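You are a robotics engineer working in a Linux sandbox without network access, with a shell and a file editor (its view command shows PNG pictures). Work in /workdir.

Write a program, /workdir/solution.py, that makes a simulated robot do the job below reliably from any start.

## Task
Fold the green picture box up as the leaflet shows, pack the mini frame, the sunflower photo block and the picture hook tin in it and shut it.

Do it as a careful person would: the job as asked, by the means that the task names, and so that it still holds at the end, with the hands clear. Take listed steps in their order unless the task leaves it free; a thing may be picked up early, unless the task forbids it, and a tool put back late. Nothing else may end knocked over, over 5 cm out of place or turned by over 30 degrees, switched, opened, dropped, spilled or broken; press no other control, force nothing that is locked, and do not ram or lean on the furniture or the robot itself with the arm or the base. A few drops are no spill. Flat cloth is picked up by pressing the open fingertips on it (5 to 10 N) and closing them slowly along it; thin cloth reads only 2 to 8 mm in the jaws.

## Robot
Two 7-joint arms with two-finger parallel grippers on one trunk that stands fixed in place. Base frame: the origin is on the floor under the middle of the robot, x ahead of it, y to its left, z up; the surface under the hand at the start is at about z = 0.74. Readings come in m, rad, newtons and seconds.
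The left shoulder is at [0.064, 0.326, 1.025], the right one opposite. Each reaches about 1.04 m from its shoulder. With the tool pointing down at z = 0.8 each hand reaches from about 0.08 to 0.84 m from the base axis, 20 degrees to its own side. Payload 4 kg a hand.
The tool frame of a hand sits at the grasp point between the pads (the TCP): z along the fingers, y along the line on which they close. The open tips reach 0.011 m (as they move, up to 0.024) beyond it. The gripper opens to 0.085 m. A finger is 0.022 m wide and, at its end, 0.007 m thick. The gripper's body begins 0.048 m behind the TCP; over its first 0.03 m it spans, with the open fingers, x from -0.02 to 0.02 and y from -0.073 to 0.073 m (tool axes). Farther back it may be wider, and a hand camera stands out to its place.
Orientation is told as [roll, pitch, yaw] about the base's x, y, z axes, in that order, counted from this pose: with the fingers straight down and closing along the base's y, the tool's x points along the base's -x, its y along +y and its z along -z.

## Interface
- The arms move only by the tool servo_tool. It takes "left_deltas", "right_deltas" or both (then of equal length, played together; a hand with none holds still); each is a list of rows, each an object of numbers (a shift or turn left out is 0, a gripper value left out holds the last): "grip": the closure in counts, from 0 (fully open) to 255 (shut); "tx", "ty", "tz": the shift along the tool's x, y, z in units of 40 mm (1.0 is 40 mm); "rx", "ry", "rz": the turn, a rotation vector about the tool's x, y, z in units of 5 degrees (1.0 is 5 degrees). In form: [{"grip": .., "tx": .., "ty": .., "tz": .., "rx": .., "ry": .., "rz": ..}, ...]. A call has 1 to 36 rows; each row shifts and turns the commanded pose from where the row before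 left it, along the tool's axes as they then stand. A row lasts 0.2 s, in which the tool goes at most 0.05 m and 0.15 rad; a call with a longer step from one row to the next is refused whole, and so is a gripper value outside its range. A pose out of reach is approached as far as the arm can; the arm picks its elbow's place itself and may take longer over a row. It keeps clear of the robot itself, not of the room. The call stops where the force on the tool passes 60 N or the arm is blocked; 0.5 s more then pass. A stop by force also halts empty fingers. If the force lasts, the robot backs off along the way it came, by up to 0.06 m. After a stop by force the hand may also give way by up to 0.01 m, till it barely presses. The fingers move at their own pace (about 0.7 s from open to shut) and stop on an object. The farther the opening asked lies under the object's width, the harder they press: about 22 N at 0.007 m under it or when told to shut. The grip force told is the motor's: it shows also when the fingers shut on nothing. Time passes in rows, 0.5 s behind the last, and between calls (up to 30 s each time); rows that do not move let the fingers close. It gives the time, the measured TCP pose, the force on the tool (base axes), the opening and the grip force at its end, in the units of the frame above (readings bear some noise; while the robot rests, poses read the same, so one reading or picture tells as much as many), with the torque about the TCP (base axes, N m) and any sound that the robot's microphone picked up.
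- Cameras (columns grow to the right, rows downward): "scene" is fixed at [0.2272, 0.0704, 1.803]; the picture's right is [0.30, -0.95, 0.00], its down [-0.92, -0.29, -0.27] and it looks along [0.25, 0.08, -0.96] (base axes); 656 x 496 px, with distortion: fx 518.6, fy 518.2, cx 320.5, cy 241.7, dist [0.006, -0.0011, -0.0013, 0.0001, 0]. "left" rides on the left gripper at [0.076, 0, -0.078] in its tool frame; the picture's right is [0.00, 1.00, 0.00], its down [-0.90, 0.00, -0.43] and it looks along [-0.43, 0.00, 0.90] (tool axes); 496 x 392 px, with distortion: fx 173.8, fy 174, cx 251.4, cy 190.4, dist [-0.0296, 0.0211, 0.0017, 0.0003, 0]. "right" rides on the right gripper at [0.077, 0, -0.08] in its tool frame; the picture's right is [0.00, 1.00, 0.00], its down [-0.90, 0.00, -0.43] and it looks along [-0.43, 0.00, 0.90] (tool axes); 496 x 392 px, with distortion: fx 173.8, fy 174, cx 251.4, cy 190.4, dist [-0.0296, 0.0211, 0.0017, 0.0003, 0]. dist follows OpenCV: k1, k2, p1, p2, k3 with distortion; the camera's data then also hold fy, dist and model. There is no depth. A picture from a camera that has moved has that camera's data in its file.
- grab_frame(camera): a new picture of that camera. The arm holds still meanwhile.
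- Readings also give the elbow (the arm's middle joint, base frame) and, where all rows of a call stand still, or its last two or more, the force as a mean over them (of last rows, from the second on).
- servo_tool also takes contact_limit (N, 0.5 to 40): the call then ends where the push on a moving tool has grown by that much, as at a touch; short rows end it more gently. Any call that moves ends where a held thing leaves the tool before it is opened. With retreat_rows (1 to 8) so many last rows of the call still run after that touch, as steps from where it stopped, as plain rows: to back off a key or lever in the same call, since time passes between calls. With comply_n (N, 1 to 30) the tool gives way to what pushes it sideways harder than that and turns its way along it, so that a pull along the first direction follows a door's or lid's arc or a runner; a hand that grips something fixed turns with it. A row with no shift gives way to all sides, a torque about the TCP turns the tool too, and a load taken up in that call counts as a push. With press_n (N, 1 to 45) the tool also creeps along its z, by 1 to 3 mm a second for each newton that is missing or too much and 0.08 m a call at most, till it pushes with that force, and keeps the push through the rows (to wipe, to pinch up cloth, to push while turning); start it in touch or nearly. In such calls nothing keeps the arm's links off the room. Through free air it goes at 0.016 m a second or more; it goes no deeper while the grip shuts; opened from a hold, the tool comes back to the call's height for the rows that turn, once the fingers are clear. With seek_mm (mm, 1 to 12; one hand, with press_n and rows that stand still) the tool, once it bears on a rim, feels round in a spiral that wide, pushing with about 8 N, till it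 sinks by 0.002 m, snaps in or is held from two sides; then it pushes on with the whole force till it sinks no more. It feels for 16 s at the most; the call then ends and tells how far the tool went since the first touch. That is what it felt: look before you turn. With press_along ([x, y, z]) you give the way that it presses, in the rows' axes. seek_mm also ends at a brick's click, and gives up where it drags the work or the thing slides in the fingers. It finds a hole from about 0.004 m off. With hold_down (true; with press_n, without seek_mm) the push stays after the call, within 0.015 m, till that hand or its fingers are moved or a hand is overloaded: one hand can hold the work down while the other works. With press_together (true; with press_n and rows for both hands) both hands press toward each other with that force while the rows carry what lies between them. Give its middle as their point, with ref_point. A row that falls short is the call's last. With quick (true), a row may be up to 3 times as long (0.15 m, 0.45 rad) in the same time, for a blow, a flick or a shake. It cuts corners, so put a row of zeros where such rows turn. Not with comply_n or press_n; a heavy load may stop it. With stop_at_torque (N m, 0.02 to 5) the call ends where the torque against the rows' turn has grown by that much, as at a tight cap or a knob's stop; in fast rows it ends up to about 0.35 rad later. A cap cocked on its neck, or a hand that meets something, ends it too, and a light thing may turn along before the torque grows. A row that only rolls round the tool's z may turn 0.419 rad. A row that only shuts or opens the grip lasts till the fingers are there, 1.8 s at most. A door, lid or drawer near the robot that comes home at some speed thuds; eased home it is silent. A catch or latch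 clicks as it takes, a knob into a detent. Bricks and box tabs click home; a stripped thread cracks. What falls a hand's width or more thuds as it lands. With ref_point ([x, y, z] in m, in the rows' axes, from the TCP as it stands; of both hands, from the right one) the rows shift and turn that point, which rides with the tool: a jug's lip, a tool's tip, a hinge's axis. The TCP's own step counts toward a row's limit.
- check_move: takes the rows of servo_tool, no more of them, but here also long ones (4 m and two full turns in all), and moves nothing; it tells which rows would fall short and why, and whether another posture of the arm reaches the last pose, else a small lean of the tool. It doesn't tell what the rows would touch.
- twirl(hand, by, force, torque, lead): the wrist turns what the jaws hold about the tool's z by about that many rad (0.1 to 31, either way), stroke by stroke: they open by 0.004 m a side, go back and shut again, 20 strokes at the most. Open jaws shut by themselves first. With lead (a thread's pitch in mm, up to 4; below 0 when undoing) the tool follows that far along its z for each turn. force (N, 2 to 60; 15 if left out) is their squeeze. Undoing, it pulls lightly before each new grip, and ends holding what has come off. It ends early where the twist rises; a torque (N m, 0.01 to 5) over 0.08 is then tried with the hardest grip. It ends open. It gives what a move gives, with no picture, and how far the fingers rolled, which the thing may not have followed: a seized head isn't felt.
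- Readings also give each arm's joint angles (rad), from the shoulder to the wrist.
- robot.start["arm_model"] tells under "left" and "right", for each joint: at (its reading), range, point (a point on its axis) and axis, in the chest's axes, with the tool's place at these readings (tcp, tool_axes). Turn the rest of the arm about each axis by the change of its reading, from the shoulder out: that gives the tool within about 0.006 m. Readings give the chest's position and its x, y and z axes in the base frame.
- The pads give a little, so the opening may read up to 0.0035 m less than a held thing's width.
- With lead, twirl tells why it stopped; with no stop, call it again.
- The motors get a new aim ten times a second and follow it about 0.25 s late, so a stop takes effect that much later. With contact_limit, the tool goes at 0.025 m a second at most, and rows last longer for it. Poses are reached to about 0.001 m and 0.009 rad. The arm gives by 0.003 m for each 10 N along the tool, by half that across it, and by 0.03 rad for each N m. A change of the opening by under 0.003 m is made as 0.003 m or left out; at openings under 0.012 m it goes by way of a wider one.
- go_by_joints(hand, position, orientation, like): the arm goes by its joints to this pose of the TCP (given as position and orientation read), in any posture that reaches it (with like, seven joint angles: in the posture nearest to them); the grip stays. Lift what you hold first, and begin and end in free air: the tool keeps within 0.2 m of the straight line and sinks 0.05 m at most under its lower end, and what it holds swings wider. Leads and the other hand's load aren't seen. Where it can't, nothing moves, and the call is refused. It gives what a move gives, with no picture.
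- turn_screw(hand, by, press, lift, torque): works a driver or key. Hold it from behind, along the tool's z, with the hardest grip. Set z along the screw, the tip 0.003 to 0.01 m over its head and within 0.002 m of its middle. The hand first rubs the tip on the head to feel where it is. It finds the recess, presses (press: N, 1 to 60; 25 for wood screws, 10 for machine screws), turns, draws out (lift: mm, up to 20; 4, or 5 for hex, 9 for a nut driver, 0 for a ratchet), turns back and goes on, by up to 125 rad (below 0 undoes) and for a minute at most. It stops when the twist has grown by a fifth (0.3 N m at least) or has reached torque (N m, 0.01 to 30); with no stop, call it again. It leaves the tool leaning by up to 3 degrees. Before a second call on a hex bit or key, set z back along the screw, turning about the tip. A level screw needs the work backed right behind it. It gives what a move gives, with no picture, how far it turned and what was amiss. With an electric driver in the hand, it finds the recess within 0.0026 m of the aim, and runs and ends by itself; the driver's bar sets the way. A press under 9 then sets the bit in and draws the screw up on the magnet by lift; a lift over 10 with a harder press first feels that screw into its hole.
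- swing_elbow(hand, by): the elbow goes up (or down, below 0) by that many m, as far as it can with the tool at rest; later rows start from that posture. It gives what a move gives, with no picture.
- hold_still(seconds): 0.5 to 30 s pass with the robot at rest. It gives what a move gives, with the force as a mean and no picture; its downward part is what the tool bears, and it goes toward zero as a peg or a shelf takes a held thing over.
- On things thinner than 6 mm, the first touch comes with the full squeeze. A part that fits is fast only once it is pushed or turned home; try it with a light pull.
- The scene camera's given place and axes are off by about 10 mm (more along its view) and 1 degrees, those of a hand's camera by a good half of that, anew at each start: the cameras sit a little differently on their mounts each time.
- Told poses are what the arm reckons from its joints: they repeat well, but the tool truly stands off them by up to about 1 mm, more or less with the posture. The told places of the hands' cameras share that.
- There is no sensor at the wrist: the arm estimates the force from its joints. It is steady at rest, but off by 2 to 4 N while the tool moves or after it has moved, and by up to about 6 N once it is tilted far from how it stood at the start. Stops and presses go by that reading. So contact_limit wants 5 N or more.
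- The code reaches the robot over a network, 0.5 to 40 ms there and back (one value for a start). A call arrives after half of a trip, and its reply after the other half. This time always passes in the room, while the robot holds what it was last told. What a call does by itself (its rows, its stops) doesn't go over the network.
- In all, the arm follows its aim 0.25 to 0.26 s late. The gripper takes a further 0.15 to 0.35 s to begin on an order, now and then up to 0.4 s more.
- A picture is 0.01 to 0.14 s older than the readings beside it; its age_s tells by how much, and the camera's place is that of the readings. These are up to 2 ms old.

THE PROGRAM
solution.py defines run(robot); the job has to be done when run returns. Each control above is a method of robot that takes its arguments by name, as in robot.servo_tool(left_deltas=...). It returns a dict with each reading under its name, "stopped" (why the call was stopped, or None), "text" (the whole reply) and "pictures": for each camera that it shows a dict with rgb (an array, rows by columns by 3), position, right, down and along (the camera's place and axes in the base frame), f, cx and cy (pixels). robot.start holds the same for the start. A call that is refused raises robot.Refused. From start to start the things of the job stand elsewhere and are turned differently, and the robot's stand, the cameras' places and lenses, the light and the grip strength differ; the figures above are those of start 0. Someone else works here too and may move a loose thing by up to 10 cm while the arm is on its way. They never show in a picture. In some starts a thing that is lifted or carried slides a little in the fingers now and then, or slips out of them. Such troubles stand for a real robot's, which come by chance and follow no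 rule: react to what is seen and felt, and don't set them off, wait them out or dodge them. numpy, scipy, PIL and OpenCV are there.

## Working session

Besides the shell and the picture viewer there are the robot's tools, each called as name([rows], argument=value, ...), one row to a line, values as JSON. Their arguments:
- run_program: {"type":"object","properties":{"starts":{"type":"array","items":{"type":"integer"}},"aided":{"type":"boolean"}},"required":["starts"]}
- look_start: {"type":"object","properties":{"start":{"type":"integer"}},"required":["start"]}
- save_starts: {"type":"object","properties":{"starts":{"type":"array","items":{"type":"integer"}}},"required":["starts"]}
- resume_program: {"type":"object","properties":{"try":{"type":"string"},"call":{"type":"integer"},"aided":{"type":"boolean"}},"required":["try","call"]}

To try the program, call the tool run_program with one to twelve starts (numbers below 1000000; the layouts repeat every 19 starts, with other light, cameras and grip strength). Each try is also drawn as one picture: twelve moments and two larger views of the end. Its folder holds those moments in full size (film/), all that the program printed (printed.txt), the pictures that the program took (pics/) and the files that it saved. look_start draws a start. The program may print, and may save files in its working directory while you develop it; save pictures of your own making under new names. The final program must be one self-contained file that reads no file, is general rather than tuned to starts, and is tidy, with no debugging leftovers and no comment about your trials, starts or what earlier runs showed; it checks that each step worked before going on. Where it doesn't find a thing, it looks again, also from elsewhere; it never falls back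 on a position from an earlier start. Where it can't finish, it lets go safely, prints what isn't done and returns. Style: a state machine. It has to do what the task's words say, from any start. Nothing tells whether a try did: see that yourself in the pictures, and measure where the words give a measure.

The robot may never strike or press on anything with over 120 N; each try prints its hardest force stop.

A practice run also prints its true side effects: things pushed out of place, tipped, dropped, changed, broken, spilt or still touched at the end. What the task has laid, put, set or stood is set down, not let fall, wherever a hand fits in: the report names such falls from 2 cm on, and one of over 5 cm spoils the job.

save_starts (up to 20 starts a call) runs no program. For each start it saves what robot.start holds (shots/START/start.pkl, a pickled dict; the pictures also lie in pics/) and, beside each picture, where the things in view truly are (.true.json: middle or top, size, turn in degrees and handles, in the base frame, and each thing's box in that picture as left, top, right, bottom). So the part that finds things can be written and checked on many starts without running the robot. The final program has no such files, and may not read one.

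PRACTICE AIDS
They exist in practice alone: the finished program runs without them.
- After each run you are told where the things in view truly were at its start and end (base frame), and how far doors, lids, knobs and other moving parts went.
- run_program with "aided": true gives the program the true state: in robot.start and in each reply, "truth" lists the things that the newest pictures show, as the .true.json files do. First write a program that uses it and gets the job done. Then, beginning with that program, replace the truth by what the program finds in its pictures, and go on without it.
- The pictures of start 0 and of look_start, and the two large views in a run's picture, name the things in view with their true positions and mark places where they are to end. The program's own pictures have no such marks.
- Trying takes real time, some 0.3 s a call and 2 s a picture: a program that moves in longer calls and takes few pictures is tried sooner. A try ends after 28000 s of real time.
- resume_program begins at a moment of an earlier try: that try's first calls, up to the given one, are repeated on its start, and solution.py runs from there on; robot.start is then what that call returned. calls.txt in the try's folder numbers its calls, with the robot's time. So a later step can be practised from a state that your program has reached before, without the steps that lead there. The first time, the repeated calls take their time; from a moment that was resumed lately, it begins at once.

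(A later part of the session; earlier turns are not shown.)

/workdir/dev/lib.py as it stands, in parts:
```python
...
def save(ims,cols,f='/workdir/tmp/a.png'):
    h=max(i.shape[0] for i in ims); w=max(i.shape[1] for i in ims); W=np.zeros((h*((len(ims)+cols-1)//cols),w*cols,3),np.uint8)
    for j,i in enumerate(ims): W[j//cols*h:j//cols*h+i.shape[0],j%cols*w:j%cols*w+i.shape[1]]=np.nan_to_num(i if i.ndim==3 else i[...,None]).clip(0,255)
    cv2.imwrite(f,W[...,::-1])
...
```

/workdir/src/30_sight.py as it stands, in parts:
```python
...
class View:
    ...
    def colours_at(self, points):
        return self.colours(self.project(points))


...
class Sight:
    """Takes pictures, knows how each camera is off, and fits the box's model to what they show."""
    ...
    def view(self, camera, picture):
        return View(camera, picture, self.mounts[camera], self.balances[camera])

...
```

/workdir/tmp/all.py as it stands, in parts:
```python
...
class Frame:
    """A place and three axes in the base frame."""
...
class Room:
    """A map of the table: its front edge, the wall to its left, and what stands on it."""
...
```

```bash
cd /workdir && cat mk.sh fin.sh && cat src/90_dev.py && cat dev/dryjob.py && ./mk.sh && wc -l solution.py
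```

```text
#!/bin/bash
cd /workdir; cat src/[0-8]*.py src/90_dev.py "$@" > solution.py; python3 -m py_compile solution.py; date
#!/bin/bash
cd /workdir; cat src/[0-8]*.py > solution.py; python3 -m py_compile solution.py; wc -l solution.py; date

# ======================= development harness
import pickle, time, sys, traceback
np.set_printoptions(precision=4, suppress=True, linewidth=200)
TN = {'near side':'left side','far side':'right side','near front ear':'left front ear','far front ear':'right front ear','near back ear':'left back ear','far back ear':'right back ear','front wall':'front wall','wall top':'wall top','inner wall':'inner wall','back wall':'back wall','lid':'lid','near wing':'left lid wing','far wing':'right lid wing','flap':'lid flap'}
SH = {'left side':'Ns','right side':'Fs','left front ear':'NF','right front ear':'FF','left back ear':'NB','right back ear':'FB','front wall':'fw','wall top':'wt','inner wall':'iw','back wall':'bw','lid':'lid','left lid wing':'Nw','right lid wing':'Fw','lid flap':'fl'}
TRUTH = {}; NOW = {}; LOG = []; PICS = []; LINES = []; LOCS = []; JOB = []; NCALL = [0]; CHEAT = [False]; STATES = []
def say(o): LINES.append(o)
def note(rep):
    NOW.clear()
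    for t in rep.get('truth', []) or []:
        n = t['name'].replace('green picture box', 'box').replace('box ', ''); TRUTH[n] = NOW[n] = t
def truebox():
    b = TRUTH['box']; c = np.array(b['centre']); ys = []
    for n, a in (('left side',180),('right side',0),('front wall',-90),('back wall',90)):
        if n in NOW:
            d = np.array(NOW[n]['pivot'])-c; ys.append((np.degrees(np.arctan2(d[1], d[0]))-a-b['yaw']+180) % 360-180)
    return Frame((c[0], c[1], 0.74), rot_z(b['yaw']+np.clip(np.mean(ys+[0]),-.5,.5)))
LAST = {}
def changed(k, v, tol=0.9):
    if np.abs(np.array(LAST.get(k, 0))-v).max() > tol: LAST[k] = v; return True
def tstate():
    o = ''
    if 'box' in NOW and changed('box', np.r_[np.array(NOW['box']['centre'])*1000, NOW['box']['yaw'], NOW['box']['tilt']]): b = NOW['box']; o += f"box={b['centre'][0]:.3f},{b['centre'][1]:.3f},{b['centre'][2]:.3f},{b['yaw']:.0f},{b['tilt']} "
    return o + ' '.join(f"{k}={NOW[n]['now']:.0f}" for n, k in SH.items() if n in NOW and changed(k, NOW[n]['now']))
_call = Arms.call; _locate = Job.locate
def where():
    f = sys._getframe(2); names = []
    while f:
        if type(f.f_locals.get('self')).__name__ in ('Job', 'Hands') or f.f_code.co_name == 'experiment': names.append(f'{f.f_code.co_name}:{f.f_lineno}')
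        f = f.f_back
    return names[0] if names else ''
def call(self, tool, **a):
    NCALL[0] += 1; rep = _call(self, tool, **a); note(rep)
    o = f"{NCALL[0]} {rep['t']:.0f}s {where()} " + tstate()
    for h in HANDS:
        if h+'_deltas' in a or a.get('hand') == h:
            B = truebox() if 'box' in TRUTH else (JOB[0].hands.box or TABLE)
            p = B.to_local(self.spot(h))*1000; F = B.axes.T @ self.push(h)
            o += f" |{h[0]} {p[0]:.1f},{p[1]:.1f},{p[2]:.1f} F{F[0]:.0f},{F[1]:.0f},{F[2]:.0f} g{self.gap(h)*1000:.1f}"
    say(o)
    for l in rep['text'].split('\n'):
        if not l.startswith(('t:', 'left_', 'right_', 'chest', 'left joints', 'right joints', 'truth', 'stops so far')): say(f"   >> {l[:230]} {rep['left_joint angles'] if 'left hand' in l else ''} {rep['right_joint angles'] if 'right hand' in l else ''}")
    LOG.append((NCALL[0], {k: v for k, v in rep.items() if k != 'pictures'}, dict(self.commanded), a, where()))
    return rep
def picture(self, cam):
    rep = self.robot.grab_frame(camera=cam); note(rep); NCALL[0] += 1; t = tstate()
    if t: say(f"{NCALL[0]} pic {cam} {t}")
    PICS.append((NCALL[0], cam, where(), rep['pictures'][cam], dict(NOW), {k: v for k, v in self.reading.items() if k not in ('pictures','text','truth')}))
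    return rep['pictures'][cam]
def fr(b): return b and (b.origin, b.axes)
def locate(self, *creases):
    before = fr(self.hands.box), dict(self.folds); n = len(PICS)
    views = _locate(self, *creases); b = self.hands.box
    names = list(dict.fromkeys(sum((c if isinstance(c, tuple) else (c,) for c in creases), ())))
    o = f"{NCALL[0]} LOC {b.origin[0]:.4f},{b.origin[1]:.4f},{b.yaw:.1f}"; tb = None; tf = {}
    if 'box' in TRUTH:
        tb = truebox(); e = tb.to_local(b.origin)*1000; o += f" err {e[0]:.1f},{e[1]:.1f},{b.yaw-tb.yaw:.1f}"; tf = {k: TRUTH[v]['now'] for k, v in TN.items() if v in TRUTH}
    say(o + ''.join(f" {SH[TN[k]]}={self.folds[k]:.0f}" + (f"/{tf[k]:.0f}" if k in tf else '') for k in names))
    LOCS.append(dict(call=NCALL[0], pics=(n, len(PICS)), before=before, creases=creases, after=(fr(b), dict(self.folds)), true=(fr(tb), tf)))
    if CHEAT[0] and tb:
        self.folds.update({k: tf[k] for k in names if k in tf})
        if np.linalg.norm(e) > 3 or abs(b.yaw-tb.yaw) > 1: self.hands.box = tb
    return views
Arms.call = call; Arms.picture = picture; Job.locate = locate
def snapshot(j):
    return dict(box=fr(j.hands.box), folds=dict(j.folds), holder=j.hands.holder, packed=set(j.packed), mounts=dict(j.sight.mounts), balances={k: v.copy() for k, v in j.sight.balances.items()}, clicked=j.arms.clicked,
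                aims={h: tuple(a) for h, a in j.arms.aims.items()}, commanded=dict(j.arms.commanded), room=j.room and dict(j.room.__dict__, things={k: fr(v) for k, v in j.room.things.items()}))
def wrap_state(st):
    inner = getattr(Job, st.name.lower())
    def outer(job):
        if st in STOP: return State.DONE
        if SKIP and st is not SKIP[0]: return SKIP[0]
        SKIP.clear(); say(f'== {st.name} try {job.attempt} after call {NCALL[0]}'); STATES.append((st.name, NCALL[0], snapshot(job)))
        try: return inner(job)
        except Exception as e: say(f'!! {e}'); raise
    setattr(Job, st.name.lower(), outer)
STOP = []; SKIP = []
for _s in list(State)[:-1]: wrap_state(_s)
def restore(j, s):
    j.hands.box = Frame(*s['box']); j.folds = s['folds']; j.hands.holder = s['holder']; j.packed = s['packed']; j.sight.mounts = s['mounts']; j.sight.balances = s['balances']; j.arms.clicked = s['clicked']
    j.arms.aims = {h: Aim(*a) for h, a in s['aims'].items()}; j.arms.commanded = s['commanded']
    j.room = Room.__new__(Room); j.room.__dict__.update(s['room']); j.room.things = {k: Frame(*v) for k, v in s['room']['things'].items()}
def experiment(j): j.run()
RESUME = None
def run(robot):
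    note(robot.start); j = Job(robot); JOB.append(j)
    if RESUME:
        import base64, zlib
        name, NCALL[0], s = pickle.loads(zlib.decompress(base64.b64decode(RESUME))); restore(j, s); SKIP.append(State[name])
    try: experiment(j)
    except Exception: print(traceback.format_exc()[-900:])
    finally:
        for n, v in (('log', LOG), ('pics', PICS), ('locs', LOCS), ('states', STATES)): pickle.dump(v, open(n+'.pkl', 'wb'))
        open('trace.txt', 'w').write('\n'.join(LINES)+'\n')
        print('final', ' '.join(f"{k}={TRUTH[n]['now']:.0f}" for n, k in SH.items() if n in TRUTH))
# plays the whole Job on the fake robot; vision replaced by the expected outcome
exec(open('dev/lib.py').read()); sys.path.insert(0,'dev'); from fake import Fake
lid_is_shut=lambda *a:True
REST={'pry_side':('%s side',20),'fold_side':('%s side',85),'squeeze_wing':('%s wing',92)}
def dry(d):
    S,b,V,P=calibrated(d); T={}
    for f in glob.glob(f"shots/{int(d.split('start')[1])%19}/pics/*.true.json"): T.update({t['name']:t for t in json.load(open(f))['things']})
    th={n:Frame((*T[n]['centre'][:2],.74),rot_z(T[n]['yaw'])) for n in THINGS}
    f=Fake(pickle.load(open(f"shots/{int(d.split('start')[1])%19}/start.pkl",'rb'))); f.lines=False; j=Job(f); places=[]
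    def survey():
        for h in (RIGHT,LEFT): j.park(h)
        j.hands.box=b; j.room=Room(V[:9],b,th); f.wall=j.room.wall
        above = TABLE.child((min(b.origin[0] - 0.03, 0.53), b.origin[1], 0), np.eye(3))
        for hand, y, z, lean, az in ((LEFT, 0, 0.18, -15, 90), (LEFT, 0.08, 0.1, 0, 0), (LEFT, 0.18, 0.2, 0, -90),(RIGHT, -0.14, 0.2, 5, -90), (RIGHT, -0.1, 0.1, 15, 0), (RIGHT, -0.12, 0.18, 15, 90)):
            j.arms.travel(hand, above.aim((0, y, z), rot_x(lean) @ down(az), OPEN), 0.1)
        return State.NEAR_SIDE
    def locate(*c):
        p=j.hands.box; k=f'({p.origin[0]:.3f},{p.origin[1]:.3f},{p.yaw:.0f})'
        if k not in places: places.append(k)
        for n in c:
            if 'side' in n and sys._getframe(1).f_code.co_name!='hold': j.folds[n]=85
        return []
    j.survey=survey; j.locate=locate; j.expect=lambda *a:0; j.expect_held=lambda:0; j.holds_thing=lambda:0; j.sight.look=lambda *a:[]; j.find_things=lambda v,n,k:list(n); j.arms.clicked=True
    pi=j.put_in
    def put_in(): j.room.things[j.grasp.name]=j.hands.box; return pi()
    j.put_in=put_in; g=j.arms.gap; j.arms.gap=lambda h: max(g(h),.009) if h==RIGHT else g(h)
    j.run(); bad={}
    for r in f.rec:
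        m=r['margin'].min(); k=f"{r['where']}.{r['hand'][0]}."; B=r['balls']; w=f.wall-(B[:,1]+B[:,3]).max()
        for c,kk,v in ((m<.1,f"j{r['margin'].argmin()+1}",m),(r['reach']>.728,'far',.735-r['reach']),(r['arms']<-.004,'arms',r['arms']),(w<.025,'wall',w),(r['err']>.004,'err',-r['err'])):
            if c: bad[k+kk]=min(bad.get(k+kk,9),v)
    print(d[5:],f'{j.room.edge:.2f} {f.wall:.2f}',*places,f'{f.t:.0f}s',' '.join(f'{k}={v:.3f}' for k,v in bad.items()),flush=True)
    return f
if __name__=='__main__':
    for d in sorted(sum((glob.glob(f'runs/{a}*') for a in sys.argv[1:]),[])): dry(d)
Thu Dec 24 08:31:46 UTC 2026
1792 solution.py
```

View /workdir/runs/059_start108/film/10_769s.png

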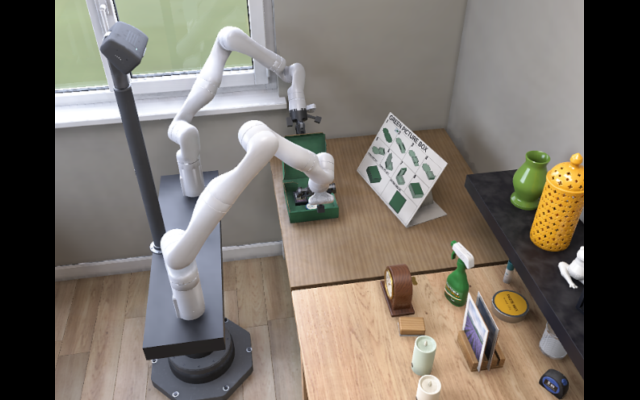

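run_program(starts=[108], aided=true)

```text
start 108: the program ran to its end; ended at 800 s after 367 calls; force stops 0; side effects: none; picture: runs/060_start108/film.png
truly, at the start (base frame, m): green picture box middle [0.561, 0.14, 0.741], turned 21.0 degrees; mini frame middle [0.492, -0.173, 0.748], turned -128.0 degrees; green picture box inside top [0.56, 0.141, 0.743], turned 21.0 degrees; sunflower photo block middle [0.681, -0.121, 0.748], turned -176.0 degrees; picture hook tin middle [0.785, -0.135, 0.748], turned -40.0 degrees; green picture box left side middle [0.446, 0.096, 0.741], turned to 0.0 degrees (shut 90.0, open 0.0); green picture box back wall middle [0.515, 0.26, 0.741], turned to -0.0 degrees (shut 90.0, open 0.0); green picture box left back ear middle [0.401, 0.215, 0.741], turned to 0.0 degrees (shut 90.0, open 0.0); green picture box front wall middle [0.606, 0.02, 0.741], turned to -0.0 degrees (shut 90.0, open 0.0); green picture box right side middle [0.676, 0.183, 0.741], turned to 0.0 degrees (shut 90.0, open 0.0); green picture box left front ear middle [0.491, -0.023, 0.741], turned to -0.0 degrees (shut 90.0, open 0.0); green picture box wall top middle [0.617, -0.008, 0.741], turned to -0.0 degrees (shut 90.0, open 0.0); green picture box right back ear middle [0.631, 0.302, 0.741], turned to 0.0 degrees (shut 90.0, open 0.0); green picture box inner wall middle [0.627, -0.036, 0.741], turned to -0.0 degrees (shut 90.0, open 0.0); green picture box right front ear middle [0.721, 0.064, 0.741], turned to -0.0 degrees (shut 90.0, open 0.0); green picture box lid middle [0.472, 0.375, 0.741], turned to 0.0 degrees (shut 90.0, open 0.0)
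truly, at the end (base frame, m): green picture box middle [0.533, 0.15, 0.741], turned 0.0 degrees; mini frame middle [0.497, 0.186, 0.751], turned -1.0 degrees; green picture box inside top [0.533, 0.152, 0.743], turned 0.0 degrees; sunflower photo block middle [0.57, 0.19, 0.751], turned 0.0 degrees; picture hook tin middle [0.536, 0.116, 0.751], turned 30.0 degrees; green picture box lid middle [0.534, 0.303, 0.872], turned to 44.1 degrees (shut 90.0, open 0.0); green picture box wall top middle [0.533, 0.052, 0.794], turned to 92.0 degrees (shut 90.0, open 0.0); green picture box lid flap middle [0.534, 0.296, 0.982], turned to 56.2 degrees (shut 90.0, open 0.0); green picture box right lid wing middle [0.625, 0.282, 0.877], turned to 92.0 degrees (shut 90.0, open 0.0); green picture box front wall middle [0.533, 0.048, 0.768], turned to 89.5 degrees (shut 90.0, open 0.0); green picture box left lid wing middle [0.443, 0.282, 0.877], turned to 92.9 degrees (shut 90.0, open 0.0); green picture box back wall middle [0.534, 0.272, 0.759], turned to 39.9 degrees (shut 90.0, open 0.0); green picture box right back ear middle [0.601, 0.248, 0.768], turned to 90.1 degrees (shut 90.0, open 0.0); green picture box right side middle [0.63, 0.15, 0.768], turned to 89.4 degrees (shut 90.0, open 0.0); green picture box left side middle [0.436, 0.151, 0.768], turned to 89.4 degrees (shut 90.0, open 0.0); green picture box left back ear middle [0.466, 0.246, 0.768], turned to 94.4 degrees (shut 90.0, open 0.0)
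truly, parts that move: green picture box left side turns from 90 (shut) to 0 (open) degrees: 0 at the start, 0 to 145.5 on the way, 89.4 at the end; green picture box back wall turns from 90 (shut) to 0 (open) degrees: -0 at the start, -0.5 to 82.8 on the way, 39.9 at the end; green picture box left back ear turns from 90 (shut) to 0 (open) degrees: 0 at the start, -25.7 to 161.3 on the way, 94.4 at the end; green picture box front wall turns from 90 (shut) to 0 (open) degrees: -0 at the start, -0 to 93.2 on the way, 89.5 at the end; green picture box right side turns from 90 (shut) to 0 (open) degrees: 0 at the start, 0 to 144.7 on the way, 89.4 at the end; green picture box left front ear turns from 90 (shut) to 0 (open) degrees: -0 at the start, -25.8 to 145.9 on the way, 89.6 at the end; green picture box wall top turns from 90 (shut) to 0 (open) degrees: -0 at the start, -0 to 93.8 on the way, 92 at the end; green picture box right back ear turns from 90 (shut) to 0 (open) degrees: 0 at the start, -23.2 to 153.4 on the way, 90.1 at the end
Could not shut the lid: stopped in row 2 (left hand): the arm was blocked; the commanded pose is now the measured one
Could not shut the lid: stopped in row 15 (left hand): the arm was blocked; the commanded pose is now the measured one
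Could not shut the lid: stopped in row 15 (left hand): the arm was blocked; the commanded pose is now the measured one
Could not shut the lid: stopped in row 15 (left hand): the arm was blocked (forearm on something outside); the commanded pose is now the measured one
Could not shut the lid: stopped in row 15 (left hand): the arm was blocked (forearm on something outside); the commanded pose is now the measured one
Could not shut the lid: stopped in row 15 (left hand): the arm was blocked (forearm on something outside); the commanded pose is now the measured one
Not done: shut the lid.
Not packed: nothing.
final Ns=89 Fs=89 NF=90 FF=90 NB=94 FB=90 fw=90 wt=92 iw=87 bw=40 lid=44 Nw=93 Fw=92 fl=56
```

```bash
cd /workdir && grep -n -A28 "== PLACE_BOX" runs/060_start108/trace.txt | cut -c1-330; cat dev/fake.py; cat dev/lib.py; python3 - <<'E'
import pickle
s=pickle.load(open('/workdir/runs/060_start108/states.pkl','rb'))
r=s[-1][2]['room']; print(r['edge'],r['wall'])
E
```

```text
258:== PLACE_BOX try 0 after call 295
259-296 695s stand_by:903  |r 2.0,-192.7,129.9 F0,-2,2 g85.1
260-299 LOC 0.5339,0.1501,-0.3 err -0.1,0.1,-0.0
261-== SHUT try 0 after call 299
262-302 LOC 0.5339,0.1500,-0.3 err -0.1,0.0,0.0
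263-303 702s shut_lid:1162  |r 1.1,-131.1,23.7 F-0,1,-0 g85.1
264-304 702s shut_lid:1163  |r 2.6,-114.3,23.6 F0,2,-1 g85.1
265-305 706s shut_lid:1164  |l 0.3,340.8,269.7 F1,-2,-1 g20.0
266-306 709s shut_lid:1166  |l 7.5,171.6,34.8 F1,-1,-1 g20.0
267-   >> the left forearm leant on something, up to 36 N  
268-   >> hardest press of base, trunk or arm so far: 35 N  
269-307 710s shut_lid:1167  |l 7.0,171.8,34.6 F1,-1,-0 g20.0
270-   >> left hand out of reach, approached as far as the arm can: row 1 [-0.572, 1.005, -0.194, 1.517, -0.637, 1.122, 0.901] 
271-   >> the left forearm leant on something, up to 36 N  
272-   >> hardest press of base, trunk or arm so far: 36 N  
273-308 711s shut_lid:1168 box=0.533,0.149,0.741,0,0 bw=41 lid=39 |l 8.4,171.0,38.9 F1,0,0 g58.1
274-   >> the left forearm leant on something, up to 45 N  
275-   >> hardest press of base, trunk or arm so far: 42 N  
276-   >> stopped in row 2 (left hand): the arm was blocked; the commanded pose is now the measured one [-0.569, 1.002, -0.197, 1.531, -0.651, 1.11, 0.892] 
277-!! stopped in row 2 (left hand): the arm was blocked; the commanded pose is now the measured one
278-309 712s let_go:1387 box=0.533,0.148,0.741,0,0 bw=43 lid=42 |l 8.3,178.1,43.8 F2,-1,0 g83.2
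279-   >> the left forearm leant on something, up to 9 N  
280-   >> hardest press of base, trunk or arm so far: 42 N  
281-310 714s let_go:1388 box=0.533,0.149,0.741,0,0 bw=44 lid=44 |l 7.6,177.6,153.4 F0,0,1 g83.2
282-   >> the left forearm leant on something, up to 11 N  
283-   >> hardest press of base, trunk or arm so far: 42 N  
284-311 715s let_go:1387  |r 2.3,-112.4,23.4 F-0,-0,2 g85.1
285-   >> hardest press of base, trunk or arm so far: 42 N  
286-312 716s let_go:1388  |r 2.4,-112.4,133.6 F2,-0,0 g85.1
"""Kinematic stand-in for the robot: min-norm IK, reports limit margins and clearances."""
import sys, numpy as np
from scipy.spatial.transform import Rotation
TD = np.diag([-1.0, 1.0, -1.0])
def rod(a, t):
    K = np.array([[0,-a[2],a[1]],[a[2],0,-a[0]],[-a[1],a[0],0]]); return np.eye(3)+np.sin(t)*K+(1-np.cos(t))*K@K
class Kin:
    def __init__(s, m, chest):
        s.zero = np.array(m['at']); s.low, s.high = np.array(m['range']).T; s.P = np.array(m['point'])+chest
        A = np.array(m['axis']); s.A = A/np.linalg.norm(A,axis=1,keepdims=True); s.tcp = np.array(m['tcp'])+chest; s.T = np.array(m['tool_axes']).T
        s.K = np.array([[[0,-a[2],a[1]],[a[2],0,-a[0]],[-a[1],a[0],0]] for a in s.A]); s.K2 = s.K@s.K
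    def fk(s, q):
        t = q-s.zero; S = np.eye(3)+np.sin(t)[:,None,None]*s.K+(1-np.cos(t))[:,None,None]*s.K2
        R = np.eye(3); d = np.zeros(3); P = np.zeros((7,3)); A = np.zeros((7,3))
        for i in range(7):
            P[i] = R@s.P[i]+d; A[i] = R@s.A[i]; R = R@S[i]; d = P[i]-R@s.P[i]
        p = R@s.tcp+d; r = p-P
        J = np.vstack([A[:,1]*r[:,2]-A[:,2]*r[:,1], A[:,2]*r[:,0]-A[:,0]*r[:,2], A[:,0]*r[:,1]-A[:,1]*r[:,0], A.T])
        return p, R@s.T, J, P
    def ik(s, q, p, R, n=3):
        for _ in range(n):
            t, A, J, _ = s.fk(q); E = R@A.T; e = np.r_[p-t, (E[2,1]-E[1,2])/2, (E[0,2]-E[2,0])/2, (E[1,0]-E[0,1])/2]
            dq = J.T@np.linalg.solve(J@J.T+1e-4*np.eye(6), e); q = np.clip(q+dq/max(1,np.abs(dq).max()/.3), s.low, s.high)
        return q
    def balls(s, q):
        p, R, _, P = s.fk(q); o = []
        for a, b, r in ((P[1],P[3],.055),(P[3],P[5],.048),(P[5],p-R[:,2]*.1,.045)): o += [np.r_[a+t*(b-a), r] for t in np.linspace(0,1,7)]
        for l, r in (((0,.05,-.06),.025),((0,-.05,-.06),.025),((0,0,-.06),.025),((.077,0,-.09),.03)): o.append(np.r_[p+R@np.array(l), r])
        return np.array(o)
class Fake:
    class Refused(Exception): pass
    def __init__(s, start, reading=None):
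        s.start = dict(start); s.start.update(reading or {}); s.t = 0; s.calls = 0
        s.k = {h: Kin(start['arm_model'][h], np.array(start['chest position'])) for h in ('left','right')}
        s.q = {h: np.array(s.start[h+'_joint angles']) for h in s.k}; s.g = {h: s.start[h+'_finger_gap'] for h in s.k}
        s.c = {h: (np.array(s.start[h+'_position']), Rotation.from_euler('xyz', s.start[h+'_orientation']).as_matrix()@TD) for h in s.k}
        s.rec = []; s.wall = .70; s.lines = True
    def where(s):
        f = sys._getframe(1); o = []
        while f:
            if type(f.f_locals.get('self')).__name__ in ('Job','Hands') and f.f_code.co_name not in ('run','<genexpr>'): o.append(f.f_code.co_name+str(f.f_locals.get('side',''))+(f':{f.f_lineno}' if s.lines else ''))
            f = f.f_back
        return '<'.join(o[:2])
    def note(s, h, w):
        k = s.k[h]; q = s.q[h]; p, R, _, P = k.fk(q)
        err = np.linalg.norm(p-s.c[h][0])+.2*np.linalg.norm(R-s.c[h][1])
        a, b = (s.k[x].balls(s.q[x]) for x in s.k); d = (np.linalg.norm(a[:,None,:3]-b[None,:,:3],axis=2)-a[:,None,3]-b[None,:,3]).min()
        B = a if h == 'left' else b
        s.rec.append(dict(where=w, hand=h, q=q.copy(), err=err, margin=np.minimum(q-k.low, k.high-q), reach=np.linalg.norm(s.c[h][0]-.3095*s.c[h][1][:,2]-P[1]), arms=d, balls=B, p=p, R=R, g=s.g[h]))
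    def reply(s):
        s.calls += 1; r = dict(s.start); r.update(stopped=None, text='', t=s.t)
        for h in s.k:
            r[h+'_position'] = s.c[h][0].tolist(); r[h+'_orientation'] = Rotation.from_matrix(s.c[h][1]@TD.T).as_euler('xyz').tolist()
            r[h+'_joint angles'] = s.q[h].tolist(); r[h+'_finger_gap'] = max(s.g[h], .003); r[h+'_force'] = [0,0,1e-3]
        return r
    def servo_tool(s, **a):
        w = s.where(); hs = [h for h in s.k if h+'_deltas' in a]; n = len(a[hs[0]+'_deltas']); s.t += .2*n+.6
        for i in range(n):
            for h in hs:
                r = a[h+'_deltas'][i]; p, R = s.c[h]; sh = np.array([r['tx'],r['ty'],r['tz']])*.04; tu = np.radians(5)*np.array([r['rx'],r['ry'],r['rz']])
                if np.linalg.norm(sh) > .05 or np.linalg.norm(tu) > .15: raise s.Refused('long row '+w)
                s.c[h] = p+R@sh, R@Rotation.from_rotvec(tu).as_matrix(); s.g[h] = .085*(1-r['grip']/255)
                s.q[h] = s.k[h].ik(s.k[h].ik(s.q[h], p+R@sh/2, R@Rotation.from_rotvec(tu/2).as_matrix(), 1), *s.c[h], 2); s.note(h, w)
        return s.reply()
    def go_by_joints(s, hand, position, orientation, like):
        s.c[hand] = np.array(position), Rotation.from_euler('xyz', orientation).as_matrix()@TD; s.t += 5
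        s.q[hand] = s.k[hand].ik(np.array(like), *s.c[hand], 10); s.note(hand, s.where()); return s.reply()
    def swing_elbow(s, hand, by):
        k = s.k[hand]; q = s.q[hand]
        for _ in range(100):
            _, _, J, P = k.fk(q); n = np.linalg.svd(J)[2][-1]*.03
            c = max((k.ik(q+d, *s.c[hand], 2) for d in (n, -n)), key=lambda x: k.fk(x)[3][3,2])
            if k.fk(c)[3][3,2] <= P[3,2]: break
            q = c
        s.q[hand] = q; s.note(hand, s.where()); return s.reply()
    def hold_still(s, seconds): s.t += seconds; return s.reply()
    def grab_frame(s, camera): return s.reply()
    def report(s, limit=.12):
        seen = {}
        for r in s.rec: seen.setdefault((r['where'], r['hand']), []).append(r)
        out = []
        for (w, h), rs in seen.items():
            m = np.min([r['margin'] for r in rs], 0); e = max(r['err'] for r in rs); d = min(r['arms'] for r in rs); re_ = [r['reach'] for r in rs]
            o = ''
            if e > .006: o += f' err{e:.3f}'
            o += ''.join(f' j{i+1}:{m[i]:.2f}' for i in range(7) if m[i] < limit)
            if max(re_) > .72 or min(re_) < .27: o += f' reach{min(re_):.3f}-{max(re_):.3f}'
            if d < .03: o += f' arms{d:.3f}'
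            q = np.array([r['q'] for r in rs]); y = max((r['balls'][:,1]+r['balls'][:,3]).max() for r in rs); z = min((r['balls'][:21,2]-r['balls'][:21,3]).min() for r in rs)
            if y > s.wall-.04: o += f' wall{s.wall-y:.3f}'
            if z < .77: o += f' low{z:.3f}'
            if np.abs(q[:,0]).max() > 1.6 or np.abs(q[:,2]).max() > 1.5: o += f' drift{np.round(q[-1],1).tolist()}'
            if o: out.append(f'{w} {h[0]}{o}')
        return out
import glob,pickle,sys,time,json
exec(compile(''.join(open(f).read() for f in sorted(glob.glob('/workdir/src/[0-8]*.py'))),'/workdir/tmp/all.py','exec'))
open('/workdir/tmp/all.py','w').write(''.join(open(f).read() for f in sorted(glob.glob('/workdir/src/[0-8]*.py'))))
np.set_printoptions(precision=2,suppress=True,linewidth=200)
POSES=pickle.load(open('/workdir/tmp/poses.pkl','rb'))
def overlay(v,box,folds,k=2,clear=False):
    im=cv2.resize(v.picture['rgb'],None,fx=k,fy=k,interpolation=cv2.INTER_CUBIC); fr=panel_frames(box,folds)
    for n in PANELS:
        r=visible_rim(v,fr,n)
        for p,c in zip(v.project(fr[n].to_base(r.points)),r.clear):
            if np.abs(p).max()<2000 and (c or not clear): cv2.circle(im,tuple(int(x) for x in np.round((p+.5)*k-.5)),1,(255,0,0) if c else (255,255,0),-1)
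    return im
def save(ims,cols,f='/workdir/tmp/a.png'):
    h=max(i.shape[0] for i in ims); w=max(i.shape[1] for i in ims); W=np.zeros((h*((len(ims)+cols-1)//cols),w*cols,3),np.uint8)
    for j,i in enumerate(ims): W[j//cols*h:j//cols*h+i.shape[0],j%cols*w:j%cols*w+i.shape[1]]=np.nan_to_num(i if i.ndim==3 else i[...,None]).clip(0,255)
    cv2.imwrite(f,W[...,::-1])
import os
def calibrated(d,n=9):
    P=pickle.load(open(d+'/pics.pkl','rb')); S=Sight(None); f='/workdir/tmp/cal_'+os.path.basename(d)+'.pkl'
    if not os.path.exists(f):
        V=[S.view(p[1],p[3]) for p in P[:n]]
        b,sc=S.search(V[:3],TABLE.child((0.55,0.15,0),np.eye(3)),{},0.28,60); b,_=S.fit(V,b,{},(16,8,4,2),True)
        pickle.dump((S.mounts,b.origin,b.axes),open(f,'wb'))
    S.mounts,o,a=pickle.load(open(f,'rb'))
    S.balance([S.view(p[1],p[3]) for p in P[:n]],Frame(o,a))
    return S,Frame(o,a),[S.view(p[1],p[3]) for p in P],P
0.40000000000000024 0.8960000000000014
```

```bash
cd /workdir && cat src/30_sight.py && python3 - <<'E'
import pickle,glob
for d in sorted(glob.glob('/workdir/runs/0[56]*')):
    try: s=pickle.load(open(d+'/states.pkl','rb'))
    except: continue
    r=s[-1][2].get('room')
    if r: print(d[14:], int(d.split('start')[1])%19, round(r['edge'],3), round(r['wall'],3), end=' | ')
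E
```

```text
# ---------------------------------------------------------------- seeing

GREEN, WOODEN = 0.1, -0.02
WOOD = vec(1.26, 0.98, 0.76)


class View:
    """A picture with its camera. A mount is the camera's shift and turn off its told place."""

    def __init__(self, camera, picture, mount, balance):
        self.camera, self.picture = camera, picture
        self.told = Frame(picture["position"], np.array([picture[key] for key in ("right", "down", "along")]).T)
        self.rgb = np.float32(picture["rgb"] * balance)
        self.remount(mount)

    def remount(self, mount):
        self.eye = self.told.child(mount[:3], Rotation.from_rotvec(mount[3:]).as_matrix())

    def project(self, points):
        """The pixel of each point; far outside the picture for a point that is out of view."""
        x, y, z = np.moveaxis(self.eye.to_local(points), -1, 0)
        x, y = x / np.maximum(z, 1e-3), y / np.maximum(z, 1e-3)
        k1, k2, p1, p2, k3 = self.picture.get("dist", np.zeros(5))
        square = np.minimum(x * x + y * y, 3.5)
        scale = 1 + square * (k1 + square * (k2 + square * k3))
        x, y = (x * scale + 2 * p1 * x * y + p2 * (square + 2 * x * x),
                y * scale + 2 * p2 * x * y + p1 * (square + 2 * y * y))
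        pixels = (self.picture["f"] * x + self.picture["cx"],
                  self.picture.get("fy", self.picture["f"]) * y + self.picture["cy"])
        return np.where((z > 0.02)[..., None], np.stack(pixels, axis=-1), -1e4)

    def colours(self, pixels):
        """The colour at each pixel, NaN outside the picture."""
        if not pixels.size:
            return np.zeros((*pixels.shape[:-1], 3))
        rows = np.float32(pixels).reshape(len(pixels), -1, 2)
        colours = cv2.remap(self.rgb, rows, None, cv2.INTER_LINEAR, borderValue=(np.nan,) * 3)
        return colours.reshape(*pixels.shape[:-1], 3)

    def colours_at(self, points):
        return self.colours(self.project(points))


def greenness(colours):
    red, green, _ = np.moveaxis(colours, -1, 0)
    return (green - red) / (green + red + 20)


def tint(colours):
    """How much redder and how much yellower than the table's wood the colours are."""
    red, green, blue = np.moveaxis(colours / WOOD, -1, 0)
    return (red - green) / (red + green + 10), (green - blue) / (green + blue + 10)


Rim = namedtuple("Rim", "name points normals clear")


def visible_rim(view, frames, name, margin=0.004):
    """The part of a panel's outline that no panel hides; clear tells where none lies behind it."""
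    frame, eye = frames[name], view.eye.origin
    points, normals = RIMS[name]
    points = points + vec(0, 0, np.copysign(CARD / 2, frame.to_local(eye)[2]))
    rays = frame.to_local(eye) - points
    facing = np.abs(rays[:, 2]) > 0.08 * np.linalg.norm(rays, axis=1)
    seen = facing & (first_hit(frames, eye, frame.to_base(points - 0.001 * normals)) > 0.995)
    clear = np.isinf(first_hit(frames, eye, frame.to_base(points + margin * normals)))
    return Rim(name, points[seen], normals[seen], clear[seen])


def across(view, frame, rim):
    """The pixel of each rim point, and the direction in the picture that leads off the panel."""
    pixels = view.project(frame.to_base(rim.points))
    along = view.project(frame.to_base(rim.points + 0.001 * np.cross(rim.normals, (0, 0, 1)))) - pixels
    outward = view.project(frame.to_base(rim.points + 0.001 * rim.normals)) - pixels
    square = along[:, ::-1] * (1, -1) / (np.linalg.norm(along, axis=1, keepdims=True) + 1e-9)
    return pixels, square * np.sign(np.sum(square * outward, axis=1, keepdims=True))


Match = namedtuple("Match", "view name points pixels directions")


def match_rim(view, frames, name, reach):
    """Finds where the green ends, within reach pixels of the panel's outline."""
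    rim = visible_rim(view, frames, name)
    pixels, directions = across(view, frames[name], rim)
    steps = np.arange(-reach - 3, reach + 3.1, 0.5)
    colours = view.colours(pixels[:, None] + steps[:, None] * directions[:, None])
    excess, green = colours[..., 1] - colours[..., 0], greenness(colours)
    drop = np.nan_to_num(excess[:, 3:-7] - excess[:, 7:-3])
    real = (green[:, :-12] > GREEN) & (green[:, 12:] < WOODEN)
    best = np.argmax(drop[:, 1:-1] * real, axis=1)
    rows = np.arange(len(best))
    before, peak, behind = (drop[rows, best + index] for index in range(3))
    found = rim.clear & real[rows, best] & (peak >= np.maximum(before, behind)) & (peak > 8)
    shift = steps[best + 6] + 0.25 * (before - behind) / np.minimum(before - 2 * peak + behind, -1e-3)
    return Match(view, name, rim.points[found], (pixels + shift[:, None] * directions)[found], directions[found])


def outlines(view, frames):
    """A mask of where the outlines of these panels lie in the picture."""
    mask = np.zeros(view.rgb.shape[:2], np.uint8)
    for name, frame in frames.items():
        rim = visible_rim(view, frames, name)
        along = 0.003 * np.cross(rim.normals, (0, 0, 1))
        strokes = view.project(frame.to_base(np.stack([rim.points - along, rim.points + along], axis=1)))
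        cv2.polylines(mask, np.int32(strokes[(np.abs(strokes) < 1e3).all(axis=(1, 2))].round()), False, 1, 3)
    return mask


def edge_evidence(view, explained, frames, name):
    """How well the panel's outline shows. An edge counts for it unless another panel explains it."""
    rim = visible_rim(view, frames, name)
    if not len(rim.points):
        return 0
    pixels, directions = across(view, frames[name], rim)
    distances = np.linalg.norm(frames[name].to_base(rim.points) - view.eye.origin, axis=1, keepdims=True)
    slack = directions * (2 + 0.0015 * view.picture["f"] / distances)
    pixels = np.float32(pixels[:, None] + np.linspace(-1, 1, 9)[:, None] * slack[:, None])
    colours = view.colours(pixels)
    green = greenness(colours)
    edge = np.clip((green[:, 0] - green.min(axis=1) - 0.06) / 0.12, 0, 1)
    card, wood = green[:, 0] > GREEN, np.hypot(*tint(colours[:, 0])) < 0.06
    own = ~cv2.remap(explained, pixels, None, cv2.INTER_NEAREST).any(axis=1)
    off_crease = rim.points[:, 1] > 0.001
    return np.nansum(off_crease * (card * edge * own - 0.5 * rim.clear * (card * (1 - edge) + wood)))


def moved(box, x, y, yaw):
    return box.child((x, y, 0), rot_z(yaw))


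def search_box(views, box, folds, reach, turn):
    """The box's rough place, within reach and turn of the given one, and how much of it shows."""
    frames = panel_frames(box, folds)
    shifts = 0.014 * np.arange(-(reach // 0.014), reach // 0.014 + 1)
    shifts = np.stack(np.meshgrid(shifts, shifts, [0]), axis=-1).reshape(-1, 1, 3)
    probes = []
    for view in views:
        rims = [visible_rim(view, frames, name, 0.012) for name in PANELS]
        pair = [np.vstack([frames[rim.name].to_base(rim.points + off * rim.normals)[rim.clear] for rim in rims])[::4]
                for off in (-0.012, 0.012)]
        probes.append((view, *map(box.to_local, pair)))
    found = []
    for yaw in range(-turn, turn + 1, 4):
        turned = moved(box, 0, 0, yaw)
        hits = np.hstack([(greenness(view.colours_at(turned.to_base(inner) + shifts)) > GREEN)
                          & (greenness(view.colours_at(turned.to_base(outer) + shifts)) < WOODEN)
                          for view, inner, outer in probes]).mean(axis=1)
        if yaw == 0:
            hits[len(hits) // 2] *= 1.1
        found.append((Frame(turned.origin + shifts[hits.argmax(), 0], turned.axes), hits.max()))
    return max(found, key=lambda entry: entry[1])


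def measure_folds(views, box, folds, groups):
    """The folds, with the angle that shows best for each group of creases."""
    unsure = carried_by(sum(groups, ()))
    sure = {name: frame for name, frame in panel_frames(box, folds).items() if name not in unsure}
    masked = [(view, outlines(view, sure)) for view in views]
    for group in groups:
        choices = [{**folds, **dict.fromkeys(group, angle)} for angle in range(0, 111, 2)]
        scores = [sum(edge_evidence(view, mask, frames, name) for view, mask in masked for name in carried_by(group))
                  for frames in (panel_frames(box, choice) for choice in choices)]
        folds = choices[np.convolve(np.pad(scores, 1, "edge"), (1, 2, 1), "valid").argmax()]
    return folds


def lid_is_shut(views, box):
    """Whether the white border that is printed on the lid shows, and shows level with the walls."""
    points, normals = points_on(LID_BORDER)
    probes = points + np.multiply.outer((0, -0.005, 0.005), normals) - vec(0, 0, CARD / 2)
    found = []
    for back, slope in product(range(82, 93, 2), range(160, 186)):
        lid = panel_frames(box, {"back wall": back, "lid": slope - back})["lid"]
        red = np.hstack([view.colours_at(lid.to_base(probes))[..., 0] for view in views]) + 5
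        found.append((np.nanmean(np.clip(red[0] / red[1:].max(axis=0) - 1.1, 0, 1)), slope))
    contrast, slope = max(found)
    return contrast > 0.15 and slope >= 178


class Sight:
    """Takes pictures, knows how each camera is off, and fits the box's model to what they show."""

    def __init__(self, arms):
        self.arms = arms
        self.mounts = {camera: np.zeros(6) for camera in CAMERAS}
        self.balances = {camera: np.ones(3) for camera in CAMERAS}

    def view(self, camera, picture):
        return View(camera, picture, self.mounts[camera], self.balances[camera])

    def look(self, *cameras):
        return [self.view(camera, self.arms.picture(camera)) for camera in cameras]

    def balance(self, views, blank):
        """Takes each camera's colour cast out, by the wood round the flat box."""
        ring = blank.to_base([(x, y, 0) for x in (-0.16, 0.16) for y in np.arange(-0.2, 0.4, 0.005)]
                             + [(x, y, 0) for y in (-0.225, 0.4) for x in np.arange(-0.15, 0.15, 0.005)])
        for camera in CAMERAS:
            colours = np.vstack([view.colours_at(ring) for view in views if view.camera == camera])
            wood = colours[greenness(colours) < 2 * WOODEN]
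            if len(wood) > 20:
                self.balances[camera] *= WOOD / np.median(wood / wood.mean(axis=1, keepdims=True), axis=0)
        return [self.view(view.camera, view.picture) for view in views]

    def fit(self, views, box, folds, names=tuple(PANELS), calibrate=False):
        """The box's place at which the named panels fit best. To calibrate, the mounts are fitted too."""
        cameras = CAMERAS if calibrate else ()
        spread = np.ravel([np.repeat((0.012, 0.02) if camera == "scene" else (0.006, 0.012), 3) for camera in cameras])

        def misses(values):
            self.mounts.update(zip(cameras, values[3:].reshape(-1, 6)))
            for view in views:
                view.remount(self.mounts[view.camera])
            frames = panel_frames(moved(box, *values[:3]), folds)
            off = [np.sum((view.project(frames[name].to_base(points)) - pixels) * directions, axis=1)
                   for view, name, points, pixels, directions in matches if len(points)]
            return np.concatenate([*off, values[:3] / (0.01, 0.01, 3), values[3:] / spread / 2])

        for reach in (16, 8, 4, 2):
            matches = [match_rim(view, panel_frames(box, folds), name, reach) for view in views for name in names]
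            start = np.r_[0, 0, 0, np.ravel([self.mounts[camera] for camera in cameras])]
            values = least_squares(misses, start, loss="soft_l1", f_scale=reach / 6, x_scale="jac").x
            misses(values)
            box = moved(box, *values[:3])
        return box
054_start0 0 0.352 0.896 | 054_start12 12 0.4 0.696 | 054_start14 14 0.252 0.648 | 054_start4 4 0.348 0.748 | 054_start5 5 0.448 0.696 | 054_start9 9 0.252 0.692 | 055_start0 0 0.352 0.896 | 056_start13 13 0.4 0.644 | 056_start15 15 0.352 0.644 | 056_start17 17 0.352 0.644 | 056_start2 2 0.3 0.644 | 056_start3 3 0.4 0.596 | 056_start4 4 0.348 0.752 | 056_start5 5 0.448 0.696 | 056_start9 9 0.252 0.696 | 057_start20 1 0.348 0.644 | 057_start21 2 0.3 0.608 | 057_start24 5 0.448 0.696 | 057_start26 7 0.348 0.696 | 057_start27 8 0.352 0.7 | 057_start28 9 0.252 0.7 | 057_start30 11 0.4 0.644 | 058_start19 0 0.352 0.696 | 058_start21 2 0.3 0.604 | 058_start25 6 0.4 0.596 | 058_start29 10 0.3 0.596 | 058_start31 12 0.4 0.696 | 058_start33 14 0.252 0.896 | 058_start35 16 0.348 0.692 | 058_start37 18 0.352 0.896 | 060_start108 13 0.4 0.896 | 
```

```bash
cd /workdir && cat > dev/rooms.py <<'E'
exec(open('dev/lib.py').read())
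def survey_views(d):
    P=pickle.load(open(d+'/pics.pkl','rb')); st=pickle.load(open(d+'/states.pkl','rb'))
    s=[x for x in st if x[0]=='NEAR_SIDE'][0]; S=Sight(None); S.mounts=s[2]['mounts']; S.balances=s[2]['balances']
    P=[p for p in P if p[0]<=s[1]]
    idx=[i for i,p in enumerate(P) if p[2].startswith('survey')][-9:]
    V=[S.view(P[i][1],P[i][3]) for i in idx]
    return V,Frame(*s[2]['box']),{k:Frame(*v) for k,v in s[2]['room']['things'].items()}
if __name__=='__main__':
    ims=[]
    for a in sys.argv[1:]:
        V,b,th=survey_views('runs/'+a)
        for v in (V[0],V[1],V[3],V[4],V[5]):
            c=v.colours_at(Room.GRID)[::-1,::-1][60:,:170]
            ims.append(cv2.resize(np.nan_to_num(c),None,fx=1.6,fy=1.6))
    save(ims,5)
E
python3 dev/rooms.py 060_start108 058_start33 058_start37 055_start0 2>&1 | tail -3
```

```text
    s=[x for x in st if x[0]=='NEAR_SIDE'][0]; S=Sight(None); S.mounts=s[2]['mounts']; S.balances=s[2]['balances']
      ~~~~~~~~~~~~~~~~~~~~~~~~~~~~~~~~~~~~^^^
IndexError: list index out of range
```

View /workdir/tmp/a.png

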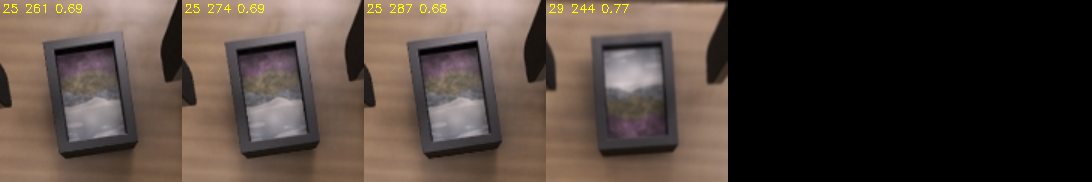

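```bash
cd /workdir && python3 dev/rooms.py 060_start108 058_start33 058_start37 054_start0 2>&1 | tail -3
```

```text
(no output)
```

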